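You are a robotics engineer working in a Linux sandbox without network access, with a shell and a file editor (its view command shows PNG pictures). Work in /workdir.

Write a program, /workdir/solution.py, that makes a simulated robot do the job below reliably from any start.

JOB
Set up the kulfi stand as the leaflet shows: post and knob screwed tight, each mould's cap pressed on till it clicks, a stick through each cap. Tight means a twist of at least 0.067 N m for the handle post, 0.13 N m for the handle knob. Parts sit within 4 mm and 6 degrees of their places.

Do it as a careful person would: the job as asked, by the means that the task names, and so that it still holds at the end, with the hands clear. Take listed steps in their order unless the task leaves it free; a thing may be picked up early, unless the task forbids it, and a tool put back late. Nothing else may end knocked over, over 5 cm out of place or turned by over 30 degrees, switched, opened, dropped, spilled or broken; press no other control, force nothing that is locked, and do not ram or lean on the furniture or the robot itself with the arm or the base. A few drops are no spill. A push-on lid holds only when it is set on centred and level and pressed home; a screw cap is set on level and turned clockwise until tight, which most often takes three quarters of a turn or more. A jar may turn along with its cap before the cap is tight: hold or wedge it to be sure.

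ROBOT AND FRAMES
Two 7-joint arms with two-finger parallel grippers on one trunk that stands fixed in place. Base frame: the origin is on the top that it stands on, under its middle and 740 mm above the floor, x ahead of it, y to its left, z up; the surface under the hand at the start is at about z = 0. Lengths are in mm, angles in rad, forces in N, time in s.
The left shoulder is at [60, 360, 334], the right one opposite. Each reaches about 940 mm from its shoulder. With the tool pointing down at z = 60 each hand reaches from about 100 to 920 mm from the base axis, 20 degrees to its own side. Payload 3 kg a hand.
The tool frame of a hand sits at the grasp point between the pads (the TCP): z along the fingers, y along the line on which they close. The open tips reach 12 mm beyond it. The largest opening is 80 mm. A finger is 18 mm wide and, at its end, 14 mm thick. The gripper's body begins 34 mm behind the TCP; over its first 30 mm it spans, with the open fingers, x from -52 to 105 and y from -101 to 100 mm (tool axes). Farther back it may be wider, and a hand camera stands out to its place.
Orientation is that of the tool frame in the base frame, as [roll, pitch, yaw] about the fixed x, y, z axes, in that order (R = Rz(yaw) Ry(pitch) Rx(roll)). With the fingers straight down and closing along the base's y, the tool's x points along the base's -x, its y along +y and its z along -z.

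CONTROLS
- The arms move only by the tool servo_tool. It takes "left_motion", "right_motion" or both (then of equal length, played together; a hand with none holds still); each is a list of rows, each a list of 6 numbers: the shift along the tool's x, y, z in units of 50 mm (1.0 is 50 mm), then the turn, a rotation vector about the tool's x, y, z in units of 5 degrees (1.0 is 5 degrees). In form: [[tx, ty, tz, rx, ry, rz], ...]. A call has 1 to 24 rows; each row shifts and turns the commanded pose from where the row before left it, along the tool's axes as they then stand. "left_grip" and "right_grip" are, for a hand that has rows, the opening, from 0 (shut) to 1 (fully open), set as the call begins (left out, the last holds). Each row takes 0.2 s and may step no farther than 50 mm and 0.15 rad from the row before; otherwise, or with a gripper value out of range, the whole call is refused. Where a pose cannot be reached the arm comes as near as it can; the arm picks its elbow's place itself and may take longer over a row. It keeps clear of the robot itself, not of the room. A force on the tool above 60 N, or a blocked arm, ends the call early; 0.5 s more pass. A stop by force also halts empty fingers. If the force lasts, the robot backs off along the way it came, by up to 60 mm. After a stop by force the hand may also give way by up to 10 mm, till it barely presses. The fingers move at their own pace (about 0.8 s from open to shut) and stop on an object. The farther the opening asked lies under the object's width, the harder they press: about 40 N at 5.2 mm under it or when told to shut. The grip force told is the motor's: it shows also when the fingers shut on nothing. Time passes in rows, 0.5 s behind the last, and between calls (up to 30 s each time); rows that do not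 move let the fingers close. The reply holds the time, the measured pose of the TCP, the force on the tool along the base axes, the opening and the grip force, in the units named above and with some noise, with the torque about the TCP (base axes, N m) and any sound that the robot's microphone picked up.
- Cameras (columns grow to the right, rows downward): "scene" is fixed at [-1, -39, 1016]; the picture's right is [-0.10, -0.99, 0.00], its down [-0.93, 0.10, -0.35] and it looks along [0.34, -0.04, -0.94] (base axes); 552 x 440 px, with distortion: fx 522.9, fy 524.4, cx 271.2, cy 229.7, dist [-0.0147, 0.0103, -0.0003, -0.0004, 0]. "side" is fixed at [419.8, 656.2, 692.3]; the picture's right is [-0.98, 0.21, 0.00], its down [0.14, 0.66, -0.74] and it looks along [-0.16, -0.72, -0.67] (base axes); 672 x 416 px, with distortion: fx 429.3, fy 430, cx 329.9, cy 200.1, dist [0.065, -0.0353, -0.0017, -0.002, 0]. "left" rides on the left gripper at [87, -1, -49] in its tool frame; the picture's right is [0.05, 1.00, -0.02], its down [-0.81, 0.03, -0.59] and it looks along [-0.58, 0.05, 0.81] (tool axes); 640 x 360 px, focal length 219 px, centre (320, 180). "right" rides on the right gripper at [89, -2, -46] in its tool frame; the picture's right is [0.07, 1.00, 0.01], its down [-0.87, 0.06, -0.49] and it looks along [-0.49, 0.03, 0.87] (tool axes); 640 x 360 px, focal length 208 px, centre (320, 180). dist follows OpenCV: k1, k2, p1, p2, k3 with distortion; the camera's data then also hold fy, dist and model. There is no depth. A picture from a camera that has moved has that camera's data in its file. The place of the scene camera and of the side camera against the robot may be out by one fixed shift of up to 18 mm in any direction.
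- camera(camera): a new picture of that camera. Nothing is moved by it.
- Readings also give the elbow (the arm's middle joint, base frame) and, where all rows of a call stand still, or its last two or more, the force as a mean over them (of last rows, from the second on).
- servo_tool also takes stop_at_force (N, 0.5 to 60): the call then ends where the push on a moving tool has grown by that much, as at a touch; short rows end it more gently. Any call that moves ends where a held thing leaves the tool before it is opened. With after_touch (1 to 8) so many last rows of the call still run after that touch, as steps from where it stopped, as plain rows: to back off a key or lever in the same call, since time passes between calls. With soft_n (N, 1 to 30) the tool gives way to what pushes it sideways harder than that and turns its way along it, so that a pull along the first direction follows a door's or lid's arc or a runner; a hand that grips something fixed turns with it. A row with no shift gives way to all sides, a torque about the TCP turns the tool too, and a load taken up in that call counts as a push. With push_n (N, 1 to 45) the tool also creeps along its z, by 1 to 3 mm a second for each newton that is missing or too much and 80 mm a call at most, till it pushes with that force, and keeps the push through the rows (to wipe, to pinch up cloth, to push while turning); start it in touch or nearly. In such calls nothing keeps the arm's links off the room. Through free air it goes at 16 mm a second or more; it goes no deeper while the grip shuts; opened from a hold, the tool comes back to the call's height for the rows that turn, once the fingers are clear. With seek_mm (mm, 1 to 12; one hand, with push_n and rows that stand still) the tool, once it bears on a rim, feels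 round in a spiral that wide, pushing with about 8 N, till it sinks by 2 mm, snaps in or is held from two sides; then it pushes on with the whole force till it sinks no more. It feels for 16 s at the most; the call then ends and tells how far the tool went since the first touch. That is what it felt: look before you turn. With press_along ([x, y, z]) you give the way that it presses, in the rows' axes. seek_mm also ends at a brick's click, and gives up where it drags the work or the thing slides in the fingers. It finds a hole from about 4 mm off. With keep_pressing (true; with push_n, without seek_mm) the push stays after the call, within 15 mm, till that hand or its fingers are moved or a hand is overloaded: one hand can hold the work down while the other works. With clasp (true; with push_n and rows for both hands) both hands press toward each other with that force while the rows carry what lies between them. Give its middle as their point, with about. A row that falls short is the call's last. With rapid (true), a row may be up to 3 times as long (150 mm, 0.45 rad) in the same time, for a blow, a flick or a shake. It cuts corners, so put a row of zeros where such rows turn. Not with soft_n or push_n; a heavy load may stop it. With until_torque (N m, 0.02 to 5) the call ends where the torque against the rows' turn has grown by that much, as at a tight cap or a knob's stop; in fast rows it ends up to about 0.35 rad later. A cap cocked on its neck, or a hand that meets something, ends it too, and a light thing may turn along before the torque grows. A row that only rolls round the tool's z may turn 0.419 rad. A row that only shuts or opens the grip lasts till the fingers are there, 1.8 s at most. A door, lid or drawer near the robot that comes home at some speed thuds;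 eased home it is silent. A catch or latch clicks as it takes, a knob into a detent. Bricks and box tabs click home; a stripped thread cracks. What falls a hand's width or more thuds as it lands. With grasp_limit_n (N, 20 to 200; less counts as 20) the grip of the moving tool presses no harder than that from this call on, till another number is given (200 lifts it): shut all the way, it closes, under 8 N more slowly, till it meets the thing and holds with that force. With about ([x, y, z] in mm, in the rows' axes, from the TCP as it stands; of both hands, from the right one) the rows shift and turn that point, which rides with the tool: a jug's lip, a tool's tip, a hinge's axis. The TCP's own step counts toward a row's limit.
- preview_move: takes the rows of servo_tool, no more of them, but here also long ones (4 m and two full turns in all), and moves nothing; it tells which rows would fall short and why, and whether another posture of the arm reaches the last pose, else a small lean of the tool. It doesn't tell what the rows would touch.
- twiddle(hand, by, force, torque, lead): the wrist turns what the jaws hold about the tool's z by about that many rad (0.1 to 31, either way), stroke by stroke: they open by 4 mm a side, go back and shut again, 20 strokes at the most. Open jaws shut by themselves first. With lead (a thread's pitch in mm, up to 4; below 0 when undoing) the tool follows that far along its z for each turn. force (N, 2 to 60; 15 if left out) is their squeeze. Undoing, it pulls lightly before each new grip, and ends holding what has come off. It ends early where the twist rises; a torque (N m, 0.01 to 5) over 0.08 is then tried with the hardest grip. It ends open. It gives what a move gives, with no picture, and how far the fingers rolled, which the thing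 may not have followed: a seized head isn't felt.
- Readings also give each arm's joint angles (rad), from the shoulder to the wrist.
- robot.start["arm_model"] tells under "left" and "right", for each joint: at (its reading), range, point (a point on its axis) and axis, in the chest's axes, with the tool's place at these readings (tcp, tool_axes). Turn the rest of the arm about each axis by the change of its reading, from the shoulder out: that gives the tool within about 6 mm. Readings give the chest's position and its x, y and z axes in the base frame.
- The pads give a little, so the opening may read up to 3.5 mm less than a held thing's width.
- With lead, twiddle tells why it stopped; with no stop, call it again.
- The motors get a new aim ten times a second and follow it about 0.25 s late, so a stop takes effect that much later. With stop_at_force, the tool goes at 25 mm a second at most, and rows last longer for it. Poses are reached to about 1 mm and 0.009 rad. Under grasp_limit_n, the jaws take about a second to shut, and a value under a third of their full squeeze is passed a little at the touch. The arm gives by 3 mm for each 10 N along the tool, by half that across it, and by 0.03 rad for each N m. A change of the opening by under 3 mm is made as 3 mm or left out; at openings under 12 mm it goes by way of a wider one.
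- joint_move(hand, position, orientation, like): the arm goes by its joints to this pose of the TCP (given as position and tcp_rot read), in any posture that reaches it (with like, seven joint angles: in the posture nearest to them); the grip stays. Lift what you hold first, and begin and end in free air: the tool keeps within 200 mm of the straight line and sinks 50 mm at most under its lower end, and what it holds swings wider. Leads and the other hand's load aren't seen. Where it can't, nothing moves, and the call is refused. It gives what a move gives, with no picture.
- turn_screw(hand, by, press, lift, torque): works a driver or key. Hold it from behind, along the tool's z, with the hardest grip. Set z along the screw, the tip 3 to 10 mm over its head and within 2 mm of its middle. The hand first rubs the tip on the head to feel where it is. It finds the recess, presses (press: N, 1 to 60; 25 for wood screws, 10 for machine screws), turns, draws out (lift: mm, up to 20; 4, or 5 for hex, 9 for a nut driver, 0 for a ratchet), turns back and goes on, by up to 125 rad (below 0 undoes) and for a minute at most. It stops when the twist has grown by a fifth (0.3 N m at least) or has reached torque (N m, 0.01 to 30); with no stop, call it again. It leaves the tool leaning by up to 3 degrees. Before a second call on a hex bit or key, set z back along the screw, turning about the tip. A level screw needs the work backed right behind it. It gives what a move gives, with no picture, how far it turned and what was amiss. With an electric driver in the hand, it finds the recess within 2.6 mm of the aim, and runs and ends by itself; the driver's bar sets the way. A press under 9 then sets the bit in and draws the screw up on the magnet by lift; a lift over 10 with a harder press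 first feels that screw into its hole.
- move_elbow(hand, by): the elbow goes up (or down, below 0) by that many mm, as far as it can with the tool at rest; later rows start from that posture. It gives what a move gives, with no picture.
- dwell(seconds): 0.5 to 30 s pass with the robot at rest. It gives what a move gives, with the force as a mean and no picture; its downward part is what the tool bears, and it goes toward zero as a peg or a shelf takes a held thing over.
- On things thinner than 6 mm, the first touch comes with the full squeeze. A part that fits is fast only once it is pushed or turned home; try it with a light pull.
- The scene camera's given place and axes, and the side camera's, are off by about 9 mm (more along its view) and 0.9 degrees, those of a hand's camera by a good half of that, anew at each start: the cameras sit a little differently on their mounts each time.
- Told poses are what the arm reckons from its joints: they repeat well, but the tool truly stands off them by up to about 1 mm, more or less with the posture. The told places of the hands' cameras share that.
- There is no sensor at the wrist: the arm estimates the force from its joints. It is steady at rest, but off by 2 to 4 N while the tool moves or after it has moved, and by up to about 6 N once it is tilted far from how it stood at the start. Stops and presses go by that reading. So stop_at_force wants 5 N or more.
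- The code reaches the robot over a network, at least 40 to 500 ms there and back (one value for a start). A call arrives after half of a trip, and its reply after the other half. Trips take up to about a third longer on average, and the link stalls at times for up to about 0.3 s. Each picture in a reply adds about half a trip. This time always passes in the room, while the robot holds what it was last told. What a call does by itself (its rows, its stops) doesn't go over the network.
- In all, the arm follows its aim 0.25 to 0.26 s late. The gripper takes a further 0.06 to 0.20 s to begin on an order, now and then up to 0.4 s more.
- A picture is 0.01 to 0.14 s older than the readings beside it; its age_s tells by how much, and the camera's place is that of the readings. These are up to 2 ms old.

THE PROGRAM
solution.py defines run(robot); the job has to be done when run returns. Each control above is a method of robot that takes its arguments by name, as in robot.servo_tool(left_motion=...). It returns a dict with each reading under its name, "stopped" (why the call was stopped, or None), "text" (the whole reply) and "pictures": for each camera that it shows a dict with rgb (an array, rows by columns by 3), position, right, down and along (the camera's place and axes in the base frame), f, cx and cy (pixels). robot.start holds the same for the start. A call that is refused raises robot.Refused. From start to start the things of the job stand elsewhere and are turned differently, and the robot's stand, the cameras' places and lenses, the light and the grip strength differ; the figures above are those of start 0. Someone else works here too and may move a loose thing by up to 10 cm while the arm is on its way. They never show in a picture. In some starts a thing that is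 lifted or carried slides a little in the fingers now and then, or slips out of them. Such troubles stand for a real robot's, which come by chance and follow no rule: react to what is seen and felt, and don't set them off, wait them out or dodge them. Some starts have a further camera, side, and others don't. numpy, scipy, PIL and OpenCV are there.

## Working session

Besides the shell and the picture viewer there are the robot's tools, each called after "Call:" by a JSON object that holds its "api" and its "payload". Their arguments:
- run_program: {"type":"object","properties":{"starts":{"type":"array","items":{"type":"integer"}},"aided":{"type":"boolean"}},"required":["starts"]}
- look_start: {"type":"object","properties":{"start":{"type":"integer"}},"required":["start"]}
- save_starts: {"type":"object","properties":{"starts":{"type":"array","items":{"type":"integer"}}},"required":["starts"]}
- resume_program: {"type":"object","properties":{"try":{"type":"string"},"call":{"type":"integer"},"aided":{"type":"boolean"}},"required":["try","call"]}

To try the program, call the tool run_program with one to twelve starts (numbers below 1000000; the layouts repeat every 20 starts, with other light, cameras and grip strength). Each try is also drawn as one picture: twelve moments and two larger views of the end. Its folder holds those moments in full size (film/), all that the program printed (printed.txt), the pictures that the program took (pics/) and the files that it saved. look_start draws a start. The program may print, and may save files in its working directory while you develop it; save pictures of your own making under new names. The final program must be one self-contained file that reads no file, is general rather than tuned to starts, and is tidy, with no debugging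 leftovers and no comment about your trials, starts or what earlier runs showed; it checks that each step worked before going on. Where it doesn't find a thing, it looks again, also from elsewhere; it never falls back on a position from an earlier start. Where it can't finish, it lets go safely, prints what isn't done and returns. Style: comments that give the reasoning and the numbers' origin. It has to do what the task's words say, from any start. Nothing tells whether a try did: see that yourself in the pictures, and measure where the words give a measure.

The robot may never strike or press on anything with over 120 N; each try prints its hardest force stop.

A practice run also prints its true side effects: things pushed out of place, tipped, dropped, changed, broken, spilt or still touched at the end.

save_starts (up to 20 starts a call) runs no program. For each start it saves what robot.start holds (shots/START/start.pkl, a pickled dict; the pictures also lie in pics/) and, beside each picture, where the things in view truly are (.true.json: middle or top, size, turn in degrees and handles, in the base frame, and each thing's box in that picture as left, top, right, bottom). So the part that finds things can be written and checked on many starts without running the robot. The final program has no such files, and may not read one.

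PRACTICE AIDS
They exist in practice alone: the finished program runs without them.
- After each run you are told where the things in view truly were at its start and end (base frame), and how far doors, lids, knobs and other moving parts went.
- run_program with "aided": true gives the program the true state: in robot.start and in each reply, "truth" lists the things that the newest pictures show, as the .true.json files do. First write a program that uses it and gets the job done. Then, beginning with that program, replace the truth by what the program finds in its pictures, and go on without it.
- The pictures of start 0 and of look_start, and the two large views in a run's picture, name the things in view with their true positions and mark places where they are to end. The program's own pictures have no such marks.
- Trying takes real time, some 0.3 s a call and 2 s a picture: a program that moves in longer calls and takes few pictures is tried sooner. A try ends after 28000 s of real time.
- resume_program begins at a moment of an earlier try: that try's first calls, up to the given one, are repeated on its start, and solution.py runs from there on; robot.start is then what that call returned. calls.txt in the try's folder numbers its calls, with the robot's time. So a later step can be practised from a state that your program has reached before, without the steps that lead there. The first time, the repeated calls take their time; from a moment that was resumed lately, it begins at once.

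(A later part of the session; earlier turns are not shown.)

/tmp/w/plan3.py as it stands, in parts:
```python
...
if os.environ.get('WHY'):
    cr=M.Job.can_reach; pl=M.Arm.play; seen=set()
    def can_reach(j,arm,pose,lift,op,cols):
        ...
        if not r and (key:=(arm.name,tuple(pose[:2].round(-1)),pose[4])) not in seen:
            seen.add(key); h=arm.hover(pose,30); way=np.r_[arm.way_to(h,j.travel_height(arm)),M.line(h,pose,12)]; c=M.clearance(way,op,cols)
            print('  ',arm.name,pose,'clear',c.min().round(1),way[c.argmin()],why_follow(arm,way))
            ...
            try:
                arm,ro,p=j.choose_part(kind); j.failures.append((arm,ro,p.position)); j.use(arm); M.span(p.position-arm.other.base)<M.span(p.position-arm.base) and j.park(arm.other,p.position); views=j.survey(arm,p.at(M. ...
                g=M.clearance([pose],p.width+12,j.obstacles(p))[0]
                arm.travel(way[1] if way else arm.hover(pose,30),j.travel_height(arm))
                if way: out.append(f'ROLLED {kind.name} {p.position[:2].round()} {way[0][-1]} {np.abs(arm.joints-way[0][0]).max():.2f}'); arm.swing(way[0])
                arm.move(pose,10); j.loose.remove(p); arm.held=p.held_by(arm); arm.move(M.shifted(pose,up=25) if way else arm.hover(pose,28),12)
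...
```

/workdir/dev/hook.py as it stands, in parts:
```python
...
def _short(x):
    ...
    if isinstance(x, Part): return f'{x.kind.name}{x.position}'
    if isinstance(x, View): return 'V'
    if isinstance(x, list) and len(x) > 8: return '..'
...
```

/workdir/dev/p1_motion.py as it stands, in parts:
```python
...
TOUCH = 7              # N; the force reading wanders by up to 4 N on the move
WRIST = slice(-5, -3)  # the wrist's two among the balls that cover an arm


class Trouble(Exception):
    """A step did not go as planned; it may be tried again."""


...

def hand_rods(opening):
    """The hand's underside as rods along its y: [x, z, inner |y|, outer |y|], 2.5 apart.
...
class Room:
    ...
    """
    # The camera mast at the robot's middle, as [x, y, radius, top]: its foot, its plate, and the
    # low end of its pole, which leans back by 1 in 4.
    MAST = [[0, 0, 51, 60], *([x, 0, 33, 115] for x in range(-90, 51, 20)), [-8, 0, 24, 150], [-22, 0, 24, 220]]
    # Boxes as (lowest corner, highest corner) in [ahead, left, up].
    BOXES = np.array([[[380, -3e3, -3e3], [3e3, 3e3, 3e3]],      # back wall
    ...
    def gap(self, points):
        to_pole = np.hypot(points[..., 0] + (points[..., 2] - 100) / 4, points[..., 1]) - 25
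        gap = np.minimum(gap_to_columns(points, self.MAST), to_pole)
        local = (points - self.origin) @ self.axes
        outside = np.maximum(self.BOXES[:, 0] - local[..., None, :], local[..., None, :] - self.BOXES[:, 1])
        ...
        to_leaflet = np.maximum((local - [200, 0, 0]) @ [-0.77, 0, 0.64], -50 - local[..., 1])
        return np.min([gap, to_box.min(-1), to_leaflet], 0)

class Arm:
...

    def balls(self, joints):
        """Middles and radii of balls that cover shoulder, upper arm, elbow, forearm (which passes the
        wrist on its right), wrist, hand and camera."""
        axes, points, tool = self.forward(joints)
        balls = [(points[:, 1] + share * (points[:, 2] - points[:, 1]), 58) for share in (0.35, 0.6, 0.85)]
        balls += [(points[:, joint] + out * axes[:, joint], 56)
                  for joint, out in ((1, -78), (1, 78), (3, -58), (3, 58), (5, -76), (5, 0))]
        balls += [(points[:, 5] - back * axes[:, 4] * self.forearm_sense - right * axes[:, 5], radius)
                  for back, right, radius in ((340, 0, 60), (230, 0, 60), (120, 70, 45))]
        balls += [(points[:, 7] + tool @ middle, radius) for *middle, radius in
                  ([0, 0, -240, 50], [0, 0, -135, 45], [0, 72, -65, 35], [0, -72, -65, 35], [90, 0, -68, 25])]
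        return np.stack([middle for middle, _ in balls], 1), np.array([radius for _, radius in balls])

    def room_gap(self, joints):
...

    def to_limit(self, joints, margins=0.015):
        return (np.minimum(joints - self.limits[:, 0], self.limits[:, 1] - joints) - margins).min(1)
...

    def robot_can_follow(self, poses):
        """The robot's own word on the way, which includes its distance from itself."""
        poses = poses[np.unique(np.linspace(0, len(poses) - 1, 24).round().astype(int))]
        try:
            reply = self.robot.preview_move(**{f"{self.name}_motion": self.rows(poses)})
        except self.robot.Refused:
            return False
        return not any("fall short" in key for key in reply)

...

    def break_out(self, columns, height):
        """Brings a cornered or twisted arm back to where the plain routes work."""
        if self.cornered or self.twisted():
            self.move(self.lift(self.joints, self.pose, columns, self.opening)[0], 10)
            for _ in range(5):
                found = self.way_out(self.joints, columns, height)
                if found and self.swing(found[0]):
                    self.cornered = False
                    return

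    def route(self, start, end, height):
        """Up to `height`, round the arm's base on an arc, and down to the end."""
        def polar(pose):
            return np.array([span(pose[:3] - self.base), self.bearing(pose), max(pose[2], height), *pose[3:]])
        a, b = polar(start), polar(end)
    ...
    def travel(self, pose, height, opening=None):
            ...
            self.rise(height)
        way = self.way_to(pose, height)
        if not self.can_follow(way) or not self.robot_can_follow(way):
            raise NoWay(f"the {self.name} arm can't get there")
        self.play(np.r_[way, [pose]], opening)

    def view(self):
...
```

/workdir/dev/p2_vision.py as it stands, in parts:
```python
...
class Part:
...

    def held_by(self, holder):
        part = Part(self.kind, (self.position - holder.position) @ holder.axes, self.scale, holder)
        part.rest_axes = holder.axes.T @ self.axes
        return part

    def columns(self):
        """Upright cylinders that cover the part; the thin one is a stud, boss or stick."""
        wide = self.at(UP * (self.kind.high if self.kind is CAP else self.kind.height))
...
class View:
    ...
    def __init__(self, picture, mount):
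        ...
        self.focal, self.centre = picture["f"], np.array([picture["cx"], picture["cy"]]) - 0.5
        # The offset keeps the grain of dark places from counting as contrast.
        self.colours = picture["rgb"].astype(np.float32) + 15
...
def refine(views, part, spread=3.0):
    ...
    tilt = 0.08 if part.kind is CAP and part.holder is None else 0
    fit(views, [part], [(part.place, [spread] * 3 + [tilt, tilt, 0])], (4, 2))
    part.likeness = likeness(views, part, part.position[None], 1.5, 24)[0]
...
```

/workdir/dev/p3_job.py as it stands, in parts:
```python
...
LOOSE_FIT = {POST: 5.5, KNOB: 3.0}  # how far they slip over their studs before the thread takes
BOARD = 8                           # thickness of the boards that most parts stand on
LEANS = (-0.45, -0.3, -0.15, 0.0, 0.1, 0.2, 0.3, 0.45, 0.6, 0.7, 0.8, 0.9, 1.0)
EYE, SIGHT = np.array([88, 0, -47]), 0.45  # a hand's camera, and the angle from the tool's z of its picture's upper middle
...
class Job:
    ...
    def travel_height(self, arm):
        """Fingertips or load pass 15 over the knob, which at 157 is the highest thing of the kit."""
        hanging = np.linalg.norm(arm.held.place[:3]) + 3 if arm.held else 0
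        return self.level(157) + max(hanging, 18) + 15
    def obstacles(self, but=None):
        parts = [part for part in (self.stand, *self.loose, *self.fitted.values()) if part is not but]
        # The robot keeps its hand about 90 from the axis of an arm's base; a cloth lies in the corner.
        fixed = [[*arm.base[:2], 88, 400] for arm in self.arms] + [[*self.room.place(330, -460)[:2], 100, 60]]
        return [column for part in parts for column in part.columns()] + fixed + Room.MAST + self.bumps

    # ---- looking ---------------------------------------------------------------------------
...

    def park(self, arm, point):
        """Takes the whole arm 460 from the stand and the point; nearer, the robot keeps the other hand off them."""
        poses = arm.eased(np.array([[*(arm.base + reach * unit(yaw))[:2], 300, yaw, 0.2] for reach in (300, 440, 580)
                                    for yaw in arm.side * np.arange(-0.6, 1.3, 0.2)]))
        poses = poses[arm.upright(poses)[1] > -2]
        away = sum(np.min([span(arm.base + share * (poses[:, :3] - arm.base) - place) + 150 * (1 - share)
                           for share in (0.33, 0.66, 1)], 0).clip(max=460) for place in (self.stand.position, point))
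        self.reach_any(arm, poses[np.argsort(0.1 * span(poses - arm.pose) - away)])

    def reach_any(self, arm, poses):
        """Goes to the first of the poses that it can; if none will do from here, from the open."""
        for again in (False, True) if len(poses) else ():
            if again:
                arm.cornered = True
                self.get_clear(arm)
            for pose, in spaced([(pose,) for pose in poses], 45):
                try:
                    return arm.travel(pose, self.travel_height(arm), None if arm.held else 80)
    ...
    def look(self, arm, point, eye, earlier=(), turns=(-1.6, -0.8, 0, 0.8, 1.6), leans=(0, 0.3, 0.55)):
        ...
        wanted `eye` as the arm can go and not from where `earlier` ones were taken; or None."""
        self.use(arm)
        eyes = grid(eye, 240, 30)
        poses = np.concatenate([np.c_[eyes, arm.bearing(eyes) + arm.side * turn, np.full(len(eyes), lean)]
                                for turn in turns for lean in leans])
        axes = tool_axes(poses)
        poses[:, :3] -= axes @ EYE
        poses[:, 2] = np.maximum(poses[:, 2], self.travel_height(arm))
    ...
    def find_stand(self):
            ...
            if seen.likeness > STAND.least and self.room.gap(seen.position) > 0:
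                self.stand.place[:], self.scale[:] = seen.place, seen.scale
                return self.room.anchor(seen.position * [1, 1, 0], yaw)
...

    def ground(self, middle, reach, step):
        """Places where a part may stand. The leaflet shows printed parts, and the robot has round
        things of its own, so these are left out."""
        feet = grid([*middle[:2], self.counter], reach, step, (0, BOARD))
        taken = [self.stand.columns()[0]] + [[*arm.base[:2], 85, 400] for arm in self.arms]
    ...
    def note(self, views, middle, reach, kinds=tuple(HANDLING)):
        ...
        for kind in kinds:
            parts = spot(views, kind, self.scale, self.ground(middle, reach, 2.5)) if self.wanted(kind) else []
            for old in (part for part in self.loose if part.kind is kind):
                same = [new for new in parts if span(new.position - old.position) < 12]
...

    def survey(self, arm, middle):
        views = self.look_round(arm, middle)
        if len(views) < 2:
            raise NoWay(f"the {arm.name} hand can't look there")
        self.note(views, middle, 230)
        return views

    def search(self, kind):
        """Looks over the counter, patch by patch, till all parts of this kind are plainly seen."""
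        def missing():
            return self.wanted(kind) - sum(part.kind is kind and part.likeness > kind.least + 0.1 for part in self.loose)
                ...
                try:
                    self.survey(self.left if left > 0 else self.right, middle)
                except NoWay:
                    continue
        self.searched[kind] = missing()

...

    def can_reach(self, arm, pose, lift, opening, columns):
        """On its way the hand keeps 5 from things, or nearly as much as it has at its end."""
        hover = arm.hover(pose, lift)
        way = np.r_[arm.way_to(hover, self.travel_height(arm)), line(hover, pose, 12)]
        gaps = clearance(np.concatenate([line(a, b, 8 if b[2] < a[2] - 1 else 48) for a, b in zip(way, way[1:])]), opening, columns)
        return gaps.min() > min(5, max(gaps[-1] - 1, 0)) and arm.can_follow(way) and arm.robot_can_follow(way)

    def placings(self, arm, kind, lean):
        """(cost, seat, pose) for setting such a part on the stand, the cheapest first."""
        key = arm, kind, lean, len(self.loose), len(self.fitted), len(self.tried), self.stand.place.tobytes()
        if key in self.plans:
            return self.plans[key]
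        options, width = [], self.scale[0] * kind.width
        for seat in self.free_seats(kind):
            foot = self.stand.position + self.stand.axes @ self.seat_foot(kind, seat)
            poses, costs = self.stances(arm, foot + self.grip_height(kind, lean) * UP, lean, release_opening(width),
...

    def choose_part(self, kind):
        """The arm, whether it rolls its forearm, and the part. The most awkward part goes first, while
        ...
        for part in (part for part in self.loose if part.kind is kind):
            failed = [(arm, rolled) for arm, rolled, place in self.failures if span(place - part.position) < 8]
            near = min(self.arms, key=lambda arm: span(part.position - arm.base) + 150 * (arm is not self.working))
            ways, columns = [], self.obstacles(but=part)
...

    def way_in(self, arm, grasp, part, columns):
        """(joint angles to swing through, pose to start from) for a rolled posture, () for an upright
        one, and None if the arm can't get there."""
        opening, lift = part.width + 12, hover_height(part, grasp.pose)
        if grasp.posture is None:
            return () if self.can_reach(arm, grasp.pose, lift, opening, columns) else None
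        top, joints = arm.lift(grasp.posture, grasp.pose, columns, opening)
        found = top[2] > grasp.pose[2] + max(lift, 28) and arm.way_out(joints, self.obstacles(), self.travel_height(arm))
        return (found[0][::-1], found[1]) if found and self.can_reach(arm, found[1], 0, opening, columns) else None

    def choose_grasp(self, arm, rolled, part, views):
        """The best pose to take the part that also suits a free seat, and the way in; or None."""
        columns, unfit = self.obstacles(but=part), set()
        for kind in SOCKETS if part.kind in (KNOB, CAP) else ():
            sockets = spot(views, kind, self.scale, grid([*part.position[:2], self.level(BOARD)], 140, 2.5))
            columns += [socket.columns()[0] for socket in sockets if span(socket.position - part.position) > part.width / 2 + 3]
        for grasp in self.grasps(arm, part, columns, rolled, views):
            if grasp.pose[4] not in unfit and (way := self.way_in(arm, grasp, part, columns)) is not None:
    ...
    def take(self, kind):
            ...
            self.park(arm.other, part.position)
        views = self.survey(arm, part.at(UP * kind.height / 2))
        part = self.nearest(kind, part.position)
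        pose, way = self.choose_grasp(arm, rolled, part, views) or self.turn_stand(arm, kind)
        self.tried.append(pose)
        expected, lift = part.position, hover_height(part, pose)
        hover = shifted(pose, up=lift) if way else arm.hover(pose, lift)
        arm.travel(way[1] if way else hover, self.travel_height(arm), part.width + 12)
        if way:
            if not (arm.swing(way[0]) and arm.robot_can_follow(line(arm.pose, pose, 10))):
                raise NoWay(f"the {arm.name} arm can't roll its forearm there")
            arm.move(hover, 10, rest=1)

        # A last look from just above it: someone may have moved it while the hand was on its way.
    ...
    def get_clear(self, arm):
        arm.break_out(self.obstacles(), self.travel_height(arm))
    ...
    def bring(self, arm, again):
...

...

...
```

View /workdir/v/a.png

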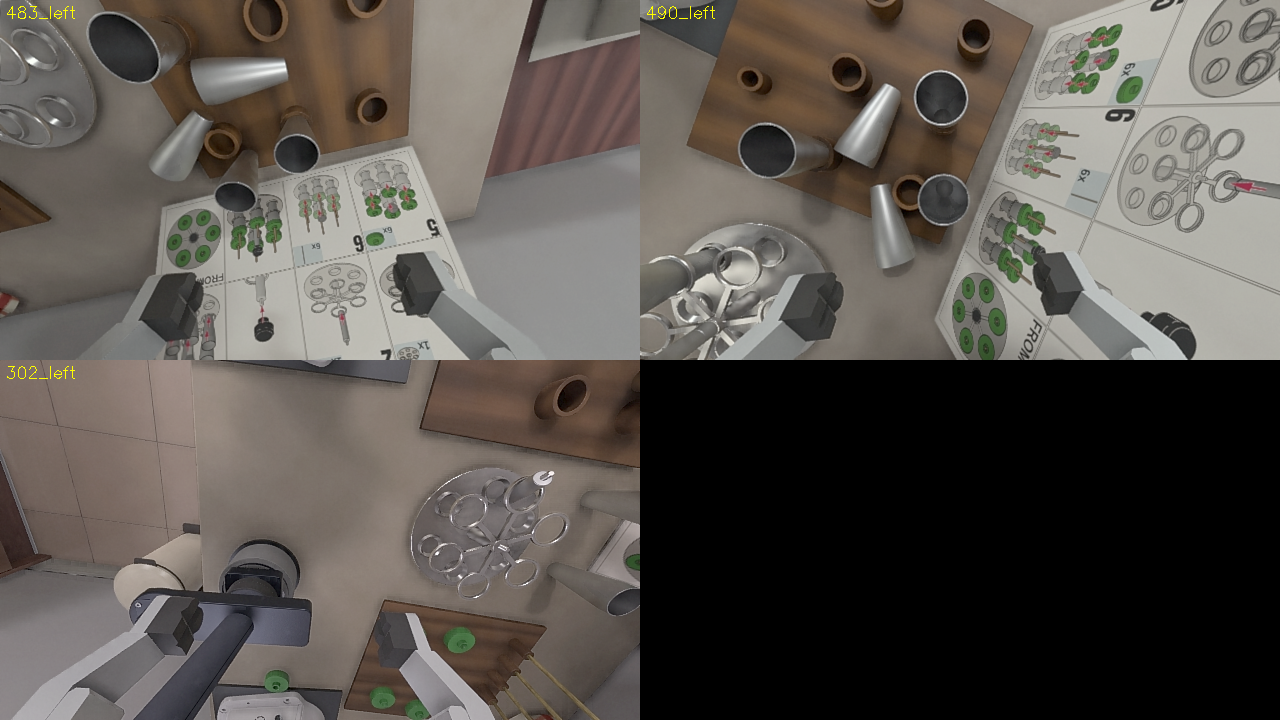

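```bash
cd /tmp/w; mkdir -p /workdir/dev/old4; cp /workdir/dev/p?_*.py /workdir/dev/old4/; cat > e40.py <<'E'
from ed import *
sub(P1,'''WRIST = slice(-5, -3)  # the wrist's two among the balls that cover an arm
''','''WRIST = slice(-5, -3)  # the wrist's two among the balls that cover an arm
HAND = slice(-7, -1)   # all from the forearm's end on, but for the camera
''')
put(P1,'balls','''
    def balls(self, joints):
        """Middles and radii of balls that cover upper arm, shoulder, elbow, forearm (which passes the
        wrist on its right), wrist, hand and camera."""
        axes, points, tool = self.forward(joints)
        balls = [(points[:, 1] + share * (points[:, 2] - points[:, 1]), 58) for share in (0.35, 0.6, 0.85)]
        balls += [(points[:, joint] + out * axes[:, joint], 56) for joint, out in ((1, -78), (1, 78), (3, -58), (3, 58))]
        balls += [(points[:, 5] - back * axes[:, 4] * self.forearm_sense - right * axes[:, 5], radius)
                  for back, right, radius in ((340, 0, 60), (230, 0, 60), (120, 70, 45), (0, 76, 56), (0, 0, 56))]
        balls += [(points[:, 7] + tool @ middle, radius) for *middle, radius in
                  ([0, 0, -240, 50], [0, 0, -135, 45], [0, 72, -65, 35], [0, -72, -65, 35], [90, 0, -68, 25])]
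        return np.stack([middle for middle, _ in balls], 1), np.array([radius for _, radius in balls])
''')
sub(P1,'''    def to_limit(self''','''    def crowding(self, joints):
        """By how much the arm is too near the rest of the robot for joint_move, which asks far more
        room than rows do: 60 from the mast, 85 from the other arm, 105 from the bases."""
        middles, radii = self.balls(joints)
        own, other = (gap_to_columns(middles, [[*arm.base[:2], 72, 420]]) - radii for arm in (self, self.other))
        gaps = [(gap_to_mast(middles) - radii).min(1) - 60, self.gap_to_other(joints) - 85,
                own[:, HAND].min(1) - 105, other.min(1) - 105]
        return -np.minimum(gaps, 0).sum(0)

    def to_limit(self''')
sub(P1,'''    # The camera mast at the robot's middle, as [x, y, radius, top]: its foot, its plate, and the
    # low end of its pole, which leans back by 1 in 4.
    MAST = [[0, 0, 51, 60], *([x, 0, 33, 115] for x in range(-90, 51, 20)), [-8, 0, 24, 150], [-22, 0, 24, 220]]
''','')
sub(P1,'''

class Trouble(''','''# The camera mast at the robot's middle, as [x, y, radius, top]: its foot, its plate, its pole's low end.
MAST = [[0, 0, 51, 60], *([x, 0, 33, 115] for x in range(-90, 51, 20)), [-8, 0, 24, 150], [-22, 0, 24, 220]]


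class Trouble(''')
sub(P1,'''def hand_rods(''','''def gap_to_mast(points):
    """Its pole leans back by 1 in 4."""
    return np.minimum(gap_to_columns(points, MAST), np.hypot(points[..., 0] + (points[..., 2] - 100) / 4, points[..., 1]) - 25)


def hand_rods(''')
sub(P1,'''        to_pole = np.hypot(points[..., 0] + (points[..., 2] - 100) / 4, points[..., 1]) - 25
        gap = np.minimum(gap_to_columns(points, self.MAST), to_pole)
''','')
sub(P1,'np.min([gap, to_box','np.min([gap_to_mast(points), to_box')
put(P1,'way_out','''
    def free_space(self, joints, columns, opening):
        """A test of postures for a way that starts with these joint angles: the hand keeps 8 from
        things and gains height as it goes, and the arms stay 30 apart; or no less so than at the start."""
        hand = np.array([[x, side * y, z] for x, z, inner, outer in hand_rods(opening)[::5] for side in (-1, 1)
                         for y in np.linspace(inner, outer, int(outer - inner) // 20 + 2)])
        if self.held:
            hand = np.r_[hand, (self.held.at(circle(self.held.kind.width / 2, 0, 8)[0]) - self.position) @ self.axes]
        origin = self.forward(joints[None])[1][0, 7]

        def margins(postures):
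            _, points, tool = self.forward(postures)
            corners = points[:, 7:] + hand @ tool.swapaxes(1, 2)
            return np.stack([gap_to_columns(corners, columns).min(1) - 8, self.slack(postures), self.gap_to_other(postures) - 30,
                             corners[..., 2].min(1) - 40 - np.minimum(0.4 * span(points[:, 7] - origin), 110)], 1)

        least = np.minimum(margins(joints[None]) - 2, 0)
        return lambda postures: (margins(postures) > least).all(1)

    def retreat(self, joints, pose, is_free):
        """Poses that lead from a tight place to where the arm has room to swing, and its joint angles
        there. Of many chance steps, the few that gain most room and height are followed further."""
        ways, postures = np.array([[pose, pose]]), joints[None]
        for _ in range(40):
            lack = self.crowding(postures) + np.maximum(190 - ways[:, -1, 2], 0)
            best = np.resize(np.argsort(lack - 0.3 * np.minimum(self.slack(postures), 30))[:8], 64)
            ways, postures = ways[best], postures[best]
            steps = 0.5 * (ways[:, -1] - ways[:, -2]) + CHANCE.uniform(-1, 1, (64, 5)) * [10, 10, 10, 0.05, 0.05]
            ahead, good = self.solve(postures, ways[:, -1] + steps)
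            good &= is_free(ahead) & (np.abs(ahead - postures).max(1) < 0.15)
            if not lack[best[0]] or not good.any():
                break
            ways, postures = np.concatenate([ways, ways[:, -1:] + steps[:, None]], 1)[good], ahead[good]
        return ways[0, 1:], postures[0]

    def way_out(self, joints, is_free, height):
        """A way in joint angles from any posture to an upright one in the open ahead, and its last
        pose; or None. It is found by growing a tree of short, clear steps toward random aims."""
        poses = np.array([[*(self.base + reach * unit(bearing) + (height + 20) * UP), bearing + turn, lean]
                          for reach in (330, 450) for bearing in self.side * np.array([-0.9, -0.45, 0])
                          for turn in np.arange(-3, 3.1, 0.75) for lean in (0, 0.5)])
        goals, slack = self.upright(poses)
        most = self.crowding(joints[None])[0] + 10
        good = (slack > 5) & (self.crowding(goals) < most)
        poses, goals = poses[good], goals[good]

        def clear(starts, ends):
            ways = np.linspace(starts, ends, int(np.abs(ends - starts).max() / 0.05) + 2)[1:]
            postures = ways.reshape(-1, 7)
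            return (is_free(postures) & (self.crowding(postures) < most)).reshape(len(ways), -1).all(0)

        tree, parents = joints[None], [0]
        for _ in range(70 * good.any()):
            aims = goals[CHANCE.integers(len(goals), size=32)]
            aims[8:] += (joints - aims[8:]) * CHANCE.random((24, 1)) + CHANCE.normal(0, 0.6, (24, 7))
            near = cdist(aims, tree).argmin(1)
            steps = aims - tree[near]
            steps /= np.maximum(np.linalg.norm(steps, axis=1) / CHANCE.uniform(0.05, 0.4, 32), 1)[:, None]
            good = clear(tree[near], tree[near] + steps)
            tree, parents = np.r_[tree, (tree[near] + steps)[good]], parents + list(near[good])
            distances = cdist(tree, goals)
            node, goal = np.unravel_index(distances.argmin(), distances.shape)
            if clear(tree[node], goals[goal]):
                way = [goals[goal]]
                while node:
                    if not clear(way[0], tree[parents[node]]):
                        way.insert(0, tree[node])
                    node = parents[node]
                return np.array([joints, *way]), poses[goal]
        return None
''')
put(P1,'break_out','''
    def break_out(self, columns, height):
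        """Brings a cornered or twisted arm back to where the plain routes work."""
        if self.cornered or self.twisted():
            self.move(self.lift(self.joints, self.pose, columns, self.opening)[0], 10)
            for _ in range(6):
                poses = self.retreat(self.joints, self.pose, self.free_space(self.joints, columns, self.opening))[0]
                if len(poses) > 1 and self.may_follow(poses):
                    self.play(poses)
                found = self.way_out(self.joints, self.free_space(self.joints, columns, self.opening), height)
                if found and self.swing(found[0]):
                    self.cornered = False
                    return
''')
sub(P1,'''    def robot_can_follow(self, poses):
        """The robot's own word on the way, which includes its distance from itself."""
''','''    def may_follow(self, poses):
        """Whether the way suits the model, and the robot too, which knows its distance from itself."""
        return self.can_follow(poses) and not self.objection(poses)

    def objection(self, poses):
        """What the robot has against the way; empty if nothing."""
''')
sub(P1,'''        except self.robot.Refused:
            return False
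        return not any("fall short" in key for key in reply)''','''        except self.robot.Refused as refusal:
            return str(refusal)
        return reply["text"] if any("fall short" in key for key in reply) else ""''')
put(P1,'way_to','''
    def ways_to(self, pose, height):
        """The plain route there, then one on which the wrist first turns in the open, ahead of the robot."""
        yield self.route(self.pose, pose, height)
        bearing = -0.6 * self.side
        via = np.array([*(self.base + 420 * unit(bearing) + height * UP), pose[3] - self.bearing(pose) + bearing, pose[4]])
        via = self.eased(via[None])[0]
        yield np.r_[self.route(self.pose, via, height), self.route(via, pose, height)]
''')
sub(P1,'''        way = self.way_to(pose, height)
        if not self.can_follow(way) or not self.robot_can_follow(way):
            raise NoWay(f"the {self.name} arm can't get there")
        self.play(np.r_[way, [pose]], opening)
''','''        for way in self.ways_to(pose, height):
            if self.may_follow(way):
                return self.play(np.r_[way, [pose]], opening)
        raise NoWay(f"the {self.name} arm can't get there")
''')

sub(P3,'LEANS = (-0.45, -0.3, -0.15, 0.0, 0.1, 0.2, 0.3, 0.45, 0.6, 0.7, 0.8, 0.9, 1.0)','LEANS = (-0.55, -0.45, -0.3, -0.15, 0.0, 0.1, 0.2, 0.3, 0.45, 0.6, 0.7, 0.8, 0.9, 1.0, 1.15)')
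sub(P3,'''BOARD = 8  ''','''SLIDE = 22                          # the most that a stick can slide in the fingers and still be held
BOARD = 8  ''')
sub(P3,'np.linalg.norm(arm.held.place[:3]) + 3 if','np.linalg.norm(arm.held.place[:3]) + SLIDE / 2 if')
sub(P3,'''        # The robot keeps its hand about 90 from the axis of an arm's base; a cloth lies in the corner.
        fixed = [[*arm.base[:2], 88, 400] for arm in self.arms] + [[*self.room.place(330, -460)[:2], 100, 60]]
        return [column for part in parts for column in part.columns()] + fixed + Room.MAST + self.bumps
''','''        # An arm's base is a pillar on a wider foot that reaches back; a cloth lies in the corner.
        fixed = [[arm.base[0] - back, arm.base[1], *size] for arm in self.arms for back, *size in ((0, 76, 400), (45, 95, 160))]
        fixed += MAST + [[*self.room.place(330, -460)[:2], 100, 60]]
        return [column for part in parts for column in part.columns()] + fixed + self.bumps
''')
put(P3,'use','''
    def use(self, arm, point):
        """Makes way for this arm to work at the point."""
        self.working = arm.other
        self.park(arm.other, point)
        self.working = arm
''')
put(P3,'park','''
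    def park(self, arm, point):
        """Takes the whole arm 460 from the stand and the point; nearer, the robot keeps the other hand off them."""
        def distance(poses):
            return sum(np.min([span(arm.base + share * (poses[..., :3] - arm.base) - place) + 150 * (1 - share)
                               for share in (0.33, 0.66, 1)], 0).clip(max=460) for place in (self.stand.position, point))
        poses = np.array([[*(arm.base + reach * unit(yaw))[:2], 300, yaw, 0.2] for reach in range(240, 600, 50)
                          for yaw in arm.side * np.arange(-0.6, 1.3, 0.2)])
        poses = poses[arm.upright(poses)[1] > 0]
        if distance(arm.pose) < distance(poses).max() - 25:
            self.reach_any(arm, poses[np.argsort(0.02 * span(poses - arm.pose) - distance(poses))])
''')
sub(P3,'''        self.use(arm)
        eyes = grid(''','''        self.use(arm, point)
        eyes = grid(''')
put(P3,'survey','''
    def survey(self, arm, middle):
        views = self.look_round(arm, middle)
        if len(views) < 2:
            views += self.look_round(arm.other, middle)
        if len(views) < 2:
            raise Trouble("neither hand can look there")
        self.note(views, middle, 230)
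        return views
''')
sub(P3,'''self.right, middle)
                except NoWay:
                    continue
''','''self.right, middle)
                except Trouble:
                    self.recover()
''')
put(P3,'can_reach','''
    def can_reach(self, arm, pose, lift, opening, columns):
        """On its way the hand keeps 5 from things, or nearly as much as it has at its end."""
        hover = arm.hover(pose, lift)
        for route in arm.ways_to(hover, self.travel_height(arm)):
            way = np.r_[route, line(hover, pose, 12)]
            gaps = clearance(np.concatenate([line(a, b, 8 if b[2] < a[2] - 1 else 48) for a, b in zip(way, way[1:])]), opening, columns)
            if gaps.min() < min(5, max(gaps[-1] - 1, 0)):
                break
            if arm.may_follow(way):
                return True
            if arm.may_follow(route):
                break
        return False
''')
put(P3,'way_in','''
    def way_in(self, arm, grasp, part, columns):
        """For a rolled posture: the pose in the open to start from, the joint angles to swing through,
        and the poses from there to just over the part. () for an upright one; None if there is no way."""
        opening, lift = part.width + 12, hover_height(part, grasp.pose)
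        if grasp.posture is None:
            return () if self.can_reach(arm, grasp.pose, lift, opening, columns) else None
        top, joints = arm.lift(grasp.posture, grasp.pose, columns, opening)
        hover = shifted(grasp.pose, up=lift)
        if top[2] < grasp.pose[2] + max(lift, 28) or any("no clear" in arm.objection(pose[None]) for pose in (grasp.pose, top)):
            return None
        poses, joints = arm.retreat(joints, top, arm.free_space(joints, self.obstacles(), opening))
        found = arm.way_out(joints, arm.free_space(joints, self.obstacles(), opening), self.travel_height(arm))
        if found and self.can_reach(arm, found[1], 0, opening, columns):
            return found[1], found[0][::-1], np.r_[poses[::-1], line(top, hover, 10)]
        return None
''')
sub(P3,'''        self.use(arm)
        if span(part.position - arm.other.base) < span(part.position - arm.base):
            self.park(arm.other, part.position)
        views = self.survey(arm, part.at(UP * kind.height / 2))
        part = self.nearest(kind, part.position)
''','''        views = self.survey(arm, part.at(UP * kind.height / 2))
        part = self.nearest(kind, part.position)
        self.use(arm, part.position)
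''')
sub(P3,'''        arm.travel(way[1] if way else hover, self.travel_height(arm), part.width + 12)
        if way:
            if not (arm.swing(way[0]) and arm.robot_can_follow(line(arm.pose, pose, 10))):
                raise NoWay(f"the {arm.name} arm can't roll its forearm there")
            arm.move(hover, 10, rest=1)
''','''        arm.travel(way[0] if way else hover, self.travel_height(arm), part.width + 12)
        if way:
            if not (arm.swing(way[1]) and arm.may_follow(np.r_[way[2], line(hover, pose, 10)])):
                raise NoWay(f"the {arm.name} arm can't roll its forearm there")
            arm.play(way[2])
''')
sub(P3,'''        arm.move(shifted(seated(), up=over + 14), 25, rest=1)
''','''        over += (SLIDE - 4) * (kind is STICK)
        arm.move(shifted(seated(), up=over + 14), 25, rest=1)
''')
sub(P3,'''        self.get_clear(arm)
        # A hand that leans''','''        self.get_clear(arm)
        self.use(arm, self.stand.position)
        # A hand that leans''')
sub(P3,'''        elif self.lower(arm, home, 16) > 6:''','''        elif not -9 < self.lower(arm, home, 16) < (6 + SLIDE if kind is STICK else 6):''')
sub(P3,'if arm.robot_can_follow(line(pose, shifted(pose, up=-8','if not arm.objection(line(pose, shifted(pose, up=-8')
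sub(P3,'''            arm, pose, stroke = self.over_handle(KNOB)
            turned''','''            try:
                arm, pose, stroke = self.over_handle(KNOB)
            except NoWay:
                self.put_back(server)
                arm, pose, stroke = self.over_handle(KNOB)
            turned''')
put(P3,'withdraw','''
    def withdraw(self):
        """Takes the hands away, empty."""
        for arm in self.arms:
            self.put_back(arm)
        self.park(self.working, self.stand.position)
''')
sub(P3,'''    def start_thread(''','''    def put_back(self, arm):
        """Sets the load, if there is one, back where it came from."""
        if arm.held:
            self.use(arm, arm.source[:3])
            arm.travel(arm.hover(arm.source, 30 + SLIDE), self.travel_height(arm))
            arm.settle(shifted(arm.source, up=28))
            arm.feel(line(arm.aim, shifted(arm.source, up=-3), 5))
            self.loose.append(arm.held.held_by(None))
            self.let_go(arm)

    def start_thread(''')
sub(P3,'''    def ground(self, middle, reach, step):''','''    def ground(self, middle, reach, step, heights):''')
sub(P3,'reach, step, (0, BOARD))','reach, step, heights)')
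sub(P3,'''            parts = spot(views, kind, self.scale, self.ground(middle, reach, 2.5)) if self.wanted(kind) else []
''','''            # A stick only stands in a socket on its board.
            heights = (BOARD,) if kind is STICK else (0, BOARD)
            parts = spot(views, kind, self.scale, self.ground(middle, reach, 2.5, heights)) if self.wanted(kind) else []
''')
put(P2,'held_by','''
    def held_by(self, holder):
        origin, axes = (holder.position, holder.axes) if holder else (0, np.eye(3))
        part = Part(self.kind, (self.position - origin) @ axes, self.scale, holder)
        part.rest_axes = axes.T @ self.axes
        return part
''')
sub(P2,'''    fit(views, [part], [(part.place, [spread] * 3 + [tilt, tilt, 0])], (4, 2))''','''    # A stick's round ends show too faintly to give its height.
    fit(views, [part], [(part.place, [spread, spread, spread * (part.kind is not STICK), tilt, tilt, 0])], (4, 2))''')
sub(P2,'''        # The offset keeps''','''        # The offset keeps''')
H='/workdir/dev/hooks.txt'; s=open(H).read(); s=s[:s.index('_rcf =')]+'''_obj = Arm.objection
def _told(arm, poses):
    r = _obj(arm, poses)
    if r and len(poses) > 1: log('   robot says no', arm.name, poses[-1], r.split('short:')[-1].replace(', ', ',')[:150])
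    return r
Arm.objection = _told
_wrap(Arm, 'retreat', 0, lambda s, r, *a: f'{s.name} {len(r[0])} {r[0][-1]} crowd {s.crowding(r[1][None])}')
_wrap(Job, 'put_back', 0)
'''
s=s.replace('str(r[1][0][-1])','str(r[1][1][-1])'); open(H,'w').write(s)
s=open('/workdir/dev/hook.py').read().replace("    if isinstance(x, View)","    if callable(x): return ''\n    if isinstance(x, View)"); open('/workdir/dev/hook.py','w').write(s)
s=open('plan3.py').read()
s=s.replace("j.use(arm); M.span(p.position-arm.other.base)<M.span(p.position-arm.base) and j.park(arm.other,p.position); views=j.survey(arm,p.at(M.UP*kind.height/2));","views=j.survey(arm,p.at(M.UP*kind.height/2)); j.use(arm,p.position);")
s=s.replace("arm.travel(way[1] if","arm.travel(way[0] if").replace("{way[0][-1]} {np.abs(arm.joints-way[0][0]).max():.2f}'); arm.swing(way[0])","{pose[3:]} {arm.name} {way[1][-1]} {len(way[2])} cr{arm.crowding(way[1][-1:])}'); arm.swing(way[1]); arm.play(way[2])").replace("arm.way_to(h,j.travel_height(arm))","next(arm.ways_to(h,j.travel_height(arm)))")
open('plan3.py','w').write(s)
E
python3 e40.py; /workdir/dev/build; cat /workdir/dev/fake.py; (python3 plan3.py 6 15 > o1.txt 2>&1 &  python3 plan3.py 11 8 > o2.txt 2>&1; wait); cut -c1-900 o1.txt o2.txt
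```

```text
1646 /tmp/w/lib.py
"""Kinematic stand-in for the robot, to check routes offline."""
import pickle, json, glob, numpy as np
from scipy.spatial.transform import Rotation as Ro
class Fake:
    class Refused(Exception): pass
    def __init__(s, n, M):
        s.start = pickle.load(open(f'/workdir/shots/{n}/start.pkl', 'rb')); s.M = M
        s.start['truth'] = json.load(open(f'/workdir/shots/{n}/pics/000_scene.true.json'))['things']
        s.d = dict(s.start); s.a = {h: M.Arm(s, h, M.Room()) for h in ('left', 'right')}
        s.a['left'].other, s.a['right'].other = s.a['right'], s.a['left']
    def camera(s, camera): return s.start
    def preview_move(s, **k): return {}
    def joint_move(s, hand, position, orientation, like):
        s.d[hand + '_joint angles'] = like; s.d[hand + '_position'] = position; s.d[hand + '_tcp_rot'] = orientation; s.a[hand].read(s.d); return s.d
    def servo_tool(s, **k):
        for h, a in s.a.items():
            for r in k.get(h + '_motion', []):
                r = np.array(r); assert np.linalg.norm(r[:3]) <= 1 and np.linalg.norm(r[3:]) * np.radians(5) <= 0.15, r
                s.d[h + '_position'] = a.position + a.axes @ r[:3] * 50
                s.d[h + '_tcp_rot'] = Ro.from_matrix(a.axes @ Ro.from_rotvec(np.radians(5 * r[3:])).as_matrix()).as_euler('xyz')
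                a.read(s.d); s.d[h + '_joint angles'] = a.solve(a.joints[None], a.pose[None])[0][0]; a.read(s.d)
        return s.d
6 59 post l 1.0 g12/37 v32; Tr4.7; knob l 0.9 g9/10 v32; Tr4.7; mould l 0.8 g30/2 v32; cap l 0.3 g5/4 v32; cap r 0.45 g31/2 v32; stick r 0.7 g4/11 v32
15 155 post l 0.7 g9/49 v32; Tl4.7; ROLLED knob [-26.  73.] [-7.77 -0.55] left [ 1.93 -0.41 -0.09  2.89 -2.78  0.07 -3.53] 47 cr[84.36]; knob l -0.55 g10/10 v32; Tl4.7
11 73 post l 0.7 g10/51 v32; Tl4.7; knob l 1.0 g1/11 v32; Tl4.7; !the right hand can't get at a cap that way ['choose_grasp']28; ROLLED cap [  25. -234.] [-1.75 -0.55] left [ 1.8   0.26 -0.46  2.17 -2.14 -0.39  1.86] 21 cr[-0.]
8 69 post l 0.3 g15/53 v32; Tl4.7; knob r 0.6 g18/11 v32; Tl4.7; !no free seat was within reach ['turn_stand']28
```

```bash
cd /workdir; python3 - <<'E'
import pickle,numpy as np
for n in range(20):
    s=pickle.load(open(f'shots/{n}/start.pkl','rb')); print(n,np.round(s['left_position']),np.round(s['right_position']),end='; ')
E
```

```text
0 [629. -30. 265.] [ 357. -489.  262.]; 1 [484. -22. 241.] [ 354. -496.  329.]; 2 [543. -23. 316.] [ 317. -462.  323.]; 3 [558. -45. 340.] [ 408. -460.  328.]; 4 [556.  67. 263.] [ 489. -373.  245.]; 5 [575. -61. 316.] [ 374. -457.  297.]; 6 [536. 161. 290.] [ 585. -263.  240.]; 7 [ 552. -107.  294.] [ 376. -517.  338.]; 8 [ 550. -100.  312.] [ 328. -419.  316.]; 9 [566. -56. 276.] [ 386. -405.  287.]; 10 [562. -68. 239.] [ 355. -460.  324.]; 11 [563. -44. 264.] [ 383. -344.  338.]; 12 [ 550. -102.  303.] [ 453. -496.  265.]; 13 [485.  15. 302.] [ 379. -414.  247.]; 14 [552. -94. 277.] [ 320. -430.  314.]; 15 [572. -84. 324.] [ 316. -409.  326.]; 16 [631. 146. 270.] [ 562. -373.  339.]; 17 [603. -30. 324.] [ 442. -460.  278.]; 18 [573.  62. 328.] [ 518. -428.  245.];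 19 [555.  17. 323.] [ 379. -397.  264.]; 
```

```bash
cd /tmp/w; cat > e41.py <<'E'
from ed import *
put(P3,'use','''
    def use(self, arm, point):
        """Makes way for this arm to work at the point, once the stand is found and with it the walls."""
        if self.stand.likeness:
            self.working = arm.other
            self.park(arm.other, point)
        self.working = arm
''')
sub(P3,'self.stand.place[:], self.scale[:] = seen.place, seen.scale','self.stand.place[:], self.scale[:], self.stand.likeness = seen.place, seen.scale, seen.likeness')
sub(P3,'''        found = arm.way_out(joints, arm.free_space(joints, self.obstacles(), opening), self.travel_height(arm))
''','''        # With each attempt that fails, a tighter swing is worth asking for.
        found = arm.crowding(joints[None])[0] < 10 * len(self.failed_at(part)) and \\
            arm.way_out(joints, arm.free_space(joints, self.obstacles(), opening), self.travel_height(arm))
''')
sub(P3,'''            failed = [(arm, rolled) for arm, rolled, place in self.failures if span(place - part.position) < 8]
''','''            failed = self.failed_at(part)
''')
sub(P3,'''    def choose_part(''','''    def failed_at(self, part):
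        return [(arm, rolled) for arm, rolled, place in self.failures if span(place - part.position) < 8]

    def choose_part(''')
E
python3 e41.py; cat > exp.py <<'E'


def run(robot):
    job = Job(robot)
    job.persist(job.get_bearings)
    y = job.stand.position[1]

    def fetch(kind):
        arm = job.take(kind)
        job.get_clear(arm)
        log('GOT', kind.name, arm.cornered, arm.joints)
        spot = np.array([*job.stand.position[:2] + [-130, -60 * (kind is KNOB)], arm.source[2] + 40, 0, arm.source[4]])
        spot[3] = arm.bearing(spot)
        arm.travel(arm.eased(spot[None])[0], job.travel_height(arm))
        job.let_go(arm)
        job.tried = []
    for kind in (POST, KNOB) if y > 140 else (CAP,) if y > 50 else (KNOB,):
        job.persist(fetch, kind)
E
/workdir/dev/bexp
```

```text
(no output)
```

Call:
{"api": "run_program", "payload": {"starts": [71,86,55], "aided": true}}

```text
start 71: the program ran to its end; ended at 238 s after 153 calls; force stops 0; side effects: none; picture: runs/038_start71/film.png
truly, at the start (base frame, mm): kulfi stand middle [297.0, 95.0, 29.0], turned -96.0 degrees; kulfi mould middle [364.0, 396.0, 46.0], turned -114.0 degrees; kulfi stick middle [445.0, -99.0, 68.0], turned 84.0 degrees; kulfi mould middle [332.0, 350.0, 46.0], turned 45.0 degrees; kulfi stick middle [440.0, -139.0, 68.0], turned 84.0 degrees; kulfi mould middle [420.0, 290.0, 46.0], turned 101.0 degrees; kulfi stick middle [436.0, -178.0, 68.0], turned 84.0 degrees; kulfi mould middle [427.0, 474.0, 46.0], turned -68.0 degrees; kulfi stick middle [432.0, -218.0, 68.0], turned 84.0 degrees; kulfi mould middle [445.0, 158.0, 38.0], turned -122.0 degrees; kulfi stick middle [428.0, -258.0, 68.0], turned 84.0 degrees; kulfi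 mould middle [452.0, 48.0, 38.0], turned 119.0 degrees; kulfi stick middle [424.0, -297.0, 68.0], turned 84.0 degrees; handle post middle [240.0, 310.0, 46.0], turned 119.0 degrees; handle knob middle [246.0, 348.0, 16.0], turned -125.0 degrees; kulfi mould cap middle [252.0, -94.0, 12.0], turned -134.0 degrees
truly, at the end (base frame, mm): kulfi stand middle [297.0, 95.0, 29.0], turned -96.0 degrees; kulfi mould middle [364.0, 396.0, 46.0], turned -114.0 degrees; kulfi stick middle [445.0, -99.0, 68.0], turned 84.0 degrees; kulfi mould middle [332.0, 350.0, 46.0], turned 45.0 degrees; kulfi stick middle [441.0, -138.0, 68.0], turned 84.0 degrees; kulfi mould middle [420.0, 290.0, 46.0], turned 101.0 degrees; kulfi stick middle [436.0, -178.0, 68.0], turned 84.0 degrees; kulfi mould middle [427.0, 474.0, 46.0], turned -68.0 degrees; kulfi stick middle [432.0, -218.0, 68.0], turned 84.0 degrees; kulfi mould middle [445.0, 158.0, 38.0], turned -122.0 degrees; kulfi stick middle [428.0, -258.0, 68.0], turned 84.0 degrees; kulfi mould middle [452.0, 48.0, 38.0], turned 119.0 degrees; kulfi stick middle [424.0, -297.0, 68.0], turned 84.0 degrees; handle post middle [240.0, 310.0, 46.0], turned 119.0 degrees; handle knob middle [246.0, 348.0, 16.0], turned -125.0 degrees; kulfi mould cap middle [252.0, -94.0, 12.0], turned -134.0 degrees
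Setback: the right hand can't get at a cap that way

start 86: the program ran to its end; ended at 438 s after 329 calls; force stops 1, the hardest at 72 N; side effects: kulfi knob is still touched; picture: runs/038_start86/film.png
truly, at the start (base frame, mm): kulfi stand middle [285.0, 164.0, 22.0], turned -81.0 degrees; kulfi mould middle [244.0, 452.0, 38.0], turned 150.0 degrees; kulfi stick middle [434.0, 3.0, 59.0], turned 100.0 degrees; kulfi mould middle [409.0, 333.0, 38.0], turned -82.0 degrees; kulfi stick middle [441.0, -34.0, 59.0], turned 100.0 degrees; kulfi mould middle [407.0, 224.0, 30.0], turned 106.0 degrees; kulfi stick middle [447.0, -71.0, 59.0], turned 100.0 degrees; kulfi mould middle [341.0, 521.0, 38.0], turned -139.0 degrees; kulfi stick middle [454.0, -108.0, 59.0], turned 100.0 degrees; kulfi mould middle [319.0, 412.0, 38.0], turned -114.0 degrees; kulfi stick middle [460.0, -145.0, 59.0], turned 100.0 degrees; kulfi mould middle [351.0, 322.0, 38.0], turned 152.0 degrees; kulfi stick middle [467.0, -182.0, 59.0], turned 100.0 degrees; handle post middle [188.0, 349.0, 38.0], turned 111.0 degrees; handle knob middle [92.0, 466.0, 2.0], turned -72.0 degrees; kulfi mould cap middle [123.0, -88.0, -1.0], turned -139.0 degrees
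truly, at the end (base frame, mm): kulfi stand middle [285.0, 164.0, 22.0], turned -81.0 degrees; kulfi mould middle [244.0, 452.0, 38.0], turned 150.0 degrees; kulfi stick middle [434.0, 3.0, 59.0], turned 100.0 degrees; kulfi mould middle [409.0, 333.0, 38.0], turned -82.0 degrees; kulfi stick middle [441.0, -34.0, 59.0], turned 100.0 degrees; kulfi mould middle [407.0, 224.0, 30.0], turned 106.0 degrees; kulfi stick middle [447.0, -71.0, 59.0], turned 100.0 degrees; kulfi mould middle [341.0, 521.0, 38.0], turned -139.0 degrees; kulfi stick middle [454.0, -108.0, 59.0], turned 100.0 degrees; kulfi mould middle [319.0, 412.0, 38.0], turned -114.0 degrees; kulfi stick middle [460.0, -145.0, 59.0], turned 100.0 degrees; kulfi mould middle [351.0, 322.0, 38.0], turned 152.0 degrees; kulfi stick middle [467.0, -182.0, 59.0], turned 100.0 degrees; handle post middle [155.0, 163.0, 31.0], turned 75.0 degrees; handle knob middle [140.0, 152.0, 176.0], turned 148.0 degrees; kulfi mould cap middle [123.0, -88.0, -1.0], turned -139.0 degrees
Setback: the left hand can't get at a post that way
Setback: the right hand can't get at a post that way
Setback: the left hand can't get at a post that way
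Setback: the right hand can't get at a post that way
Setback: stopped in row 5 (left hand): the force on the tool passed its limit at 72 N (the readings are from after the stop); the commanded pose is now the measured one
Setback: no knob was found that a hand can get at
Setback: no knob was found that a hand can get at
Setback: no knob was found that a hand can get at
Setback: no knob was found that a hand can get at
Setback: no knob was found that a hand can get at
Setback: no knob was found that a hand can get at
Setback: no knob was found that a hand can get at
Setback: no knob was found that a hand can get at
Setback: no knob was found that a hand can get at

start 55: the program ran to its end; ended at 1022 s after 569 calls; force stops 0; side effects: kulfi knob is still touched; picture: runs/038_start55/film.png
truly, at the start (base frame, mm): kulfi stand middle [275.0, -72.0, 23.0], turned -59.0 degrees; kulfi mould middle [168.0, 262.0, 40.0], turned -54.0 degrees; kulfi stick middle [479.0, -145.0, 62.0], turned 121.0 degrees; kulfi mould middle [170.0, 168.0, 40.0], turned 41.0 degrees; kulfi stick middle [499.0, -179.0, 62.0], turned 121.0 degrees; kulfi mould middle [250.0, 91.0, 40.0], turned -147.0 degrees; kulfi stick middle [519.0, -212.0, 62.0], turned 121.0 degrees; kulfi mould middle [382.0, 60.0, 32.0], turned -3.0 degrees; kulfi stick middle [539.0, -246.0, 62.0], turned 121.0 degrees; kulfi mould middle [257.0, 223.0, 40.0], turned 45.0 degrees; kulfi stick middle [564.0, -290.0, 62.0], turned -149.0 degrees; kulfi mould middle [304.0, 149.0, 40.0], turned 158.0 degrees; kulfi stick middle [579.0, -313.0, 62.0], turned 121.0 degrees; handle post middle [119.0, 84.0, 40.0], turned -138.0 degrees; handle knob middle [-26.0, 73.0, 3.0], turned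 36.0 degrees; kulfi mould cap middle [226.0, -364.0, -1.0], turned 145.0 degrees
truly, at the end (base frame, mm): kulfi stand middle [275.0, -72.0, 23.0], turned -59.0 degrees; kulfi mould middle [168.0, 262.0, 40.0], turned -54.0 degrees; kulfi stick middle [479.0, -145.0, 62.0], turned 121.0 degrees; kulfi mould middle [170.0, 168.0, 40.0], turned 41.0 degrees; kulfi stick middle [499.0, -179.0, 62.0], turned 121.0 degrees; kulfi mould middle [250.0, 91.0, 40.0], turned -147.0 degrees; kulfi stick middle [519.0, -212.0, 62.0], turned 121.0 degrees; kulfi mould middle [382.0, 60.0, 32.0], turned -3.0 degrees; kulfi stick middle [539.0, -246.0, 62.0], turned 121.0 degrees; kulfi mould middle [257.0, 223.0, 40.0], turned 45.0 degrees; kulfi stick middle [564.0, -290.0, 62.0], turned -149.0 degrees; kulfi mould middle [304.0, 149.0, 40.0], turned 158.0 degrees; kulfi stick middle [579.0, -313.0, 62.0], turned 121.0 degrees; handle post middle [119.0, 84.0, 40.0], turned -138.0 degrees; handle knob middle [513.0, -363.0, 202.0], turned -114.0 degrees; kulfi mould cap middle [226.0, -364.0, -1.0], turned 145.0 degrees
Setback: a knob is no longer where it was
Setback: the right arm can't roll its forearm there
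Setback: a knob is no longer where it was
Setback: the left hand can't get at a knob that way
Setback: a knob is no longer where it was
Setback: a knob is no longer where it was
Setback: the right arm can't get there
Setback: no knob was found that a hand can get at
Setback: no knob was found that a hand can get at
Setback: no knob was found that a hand can get at
```

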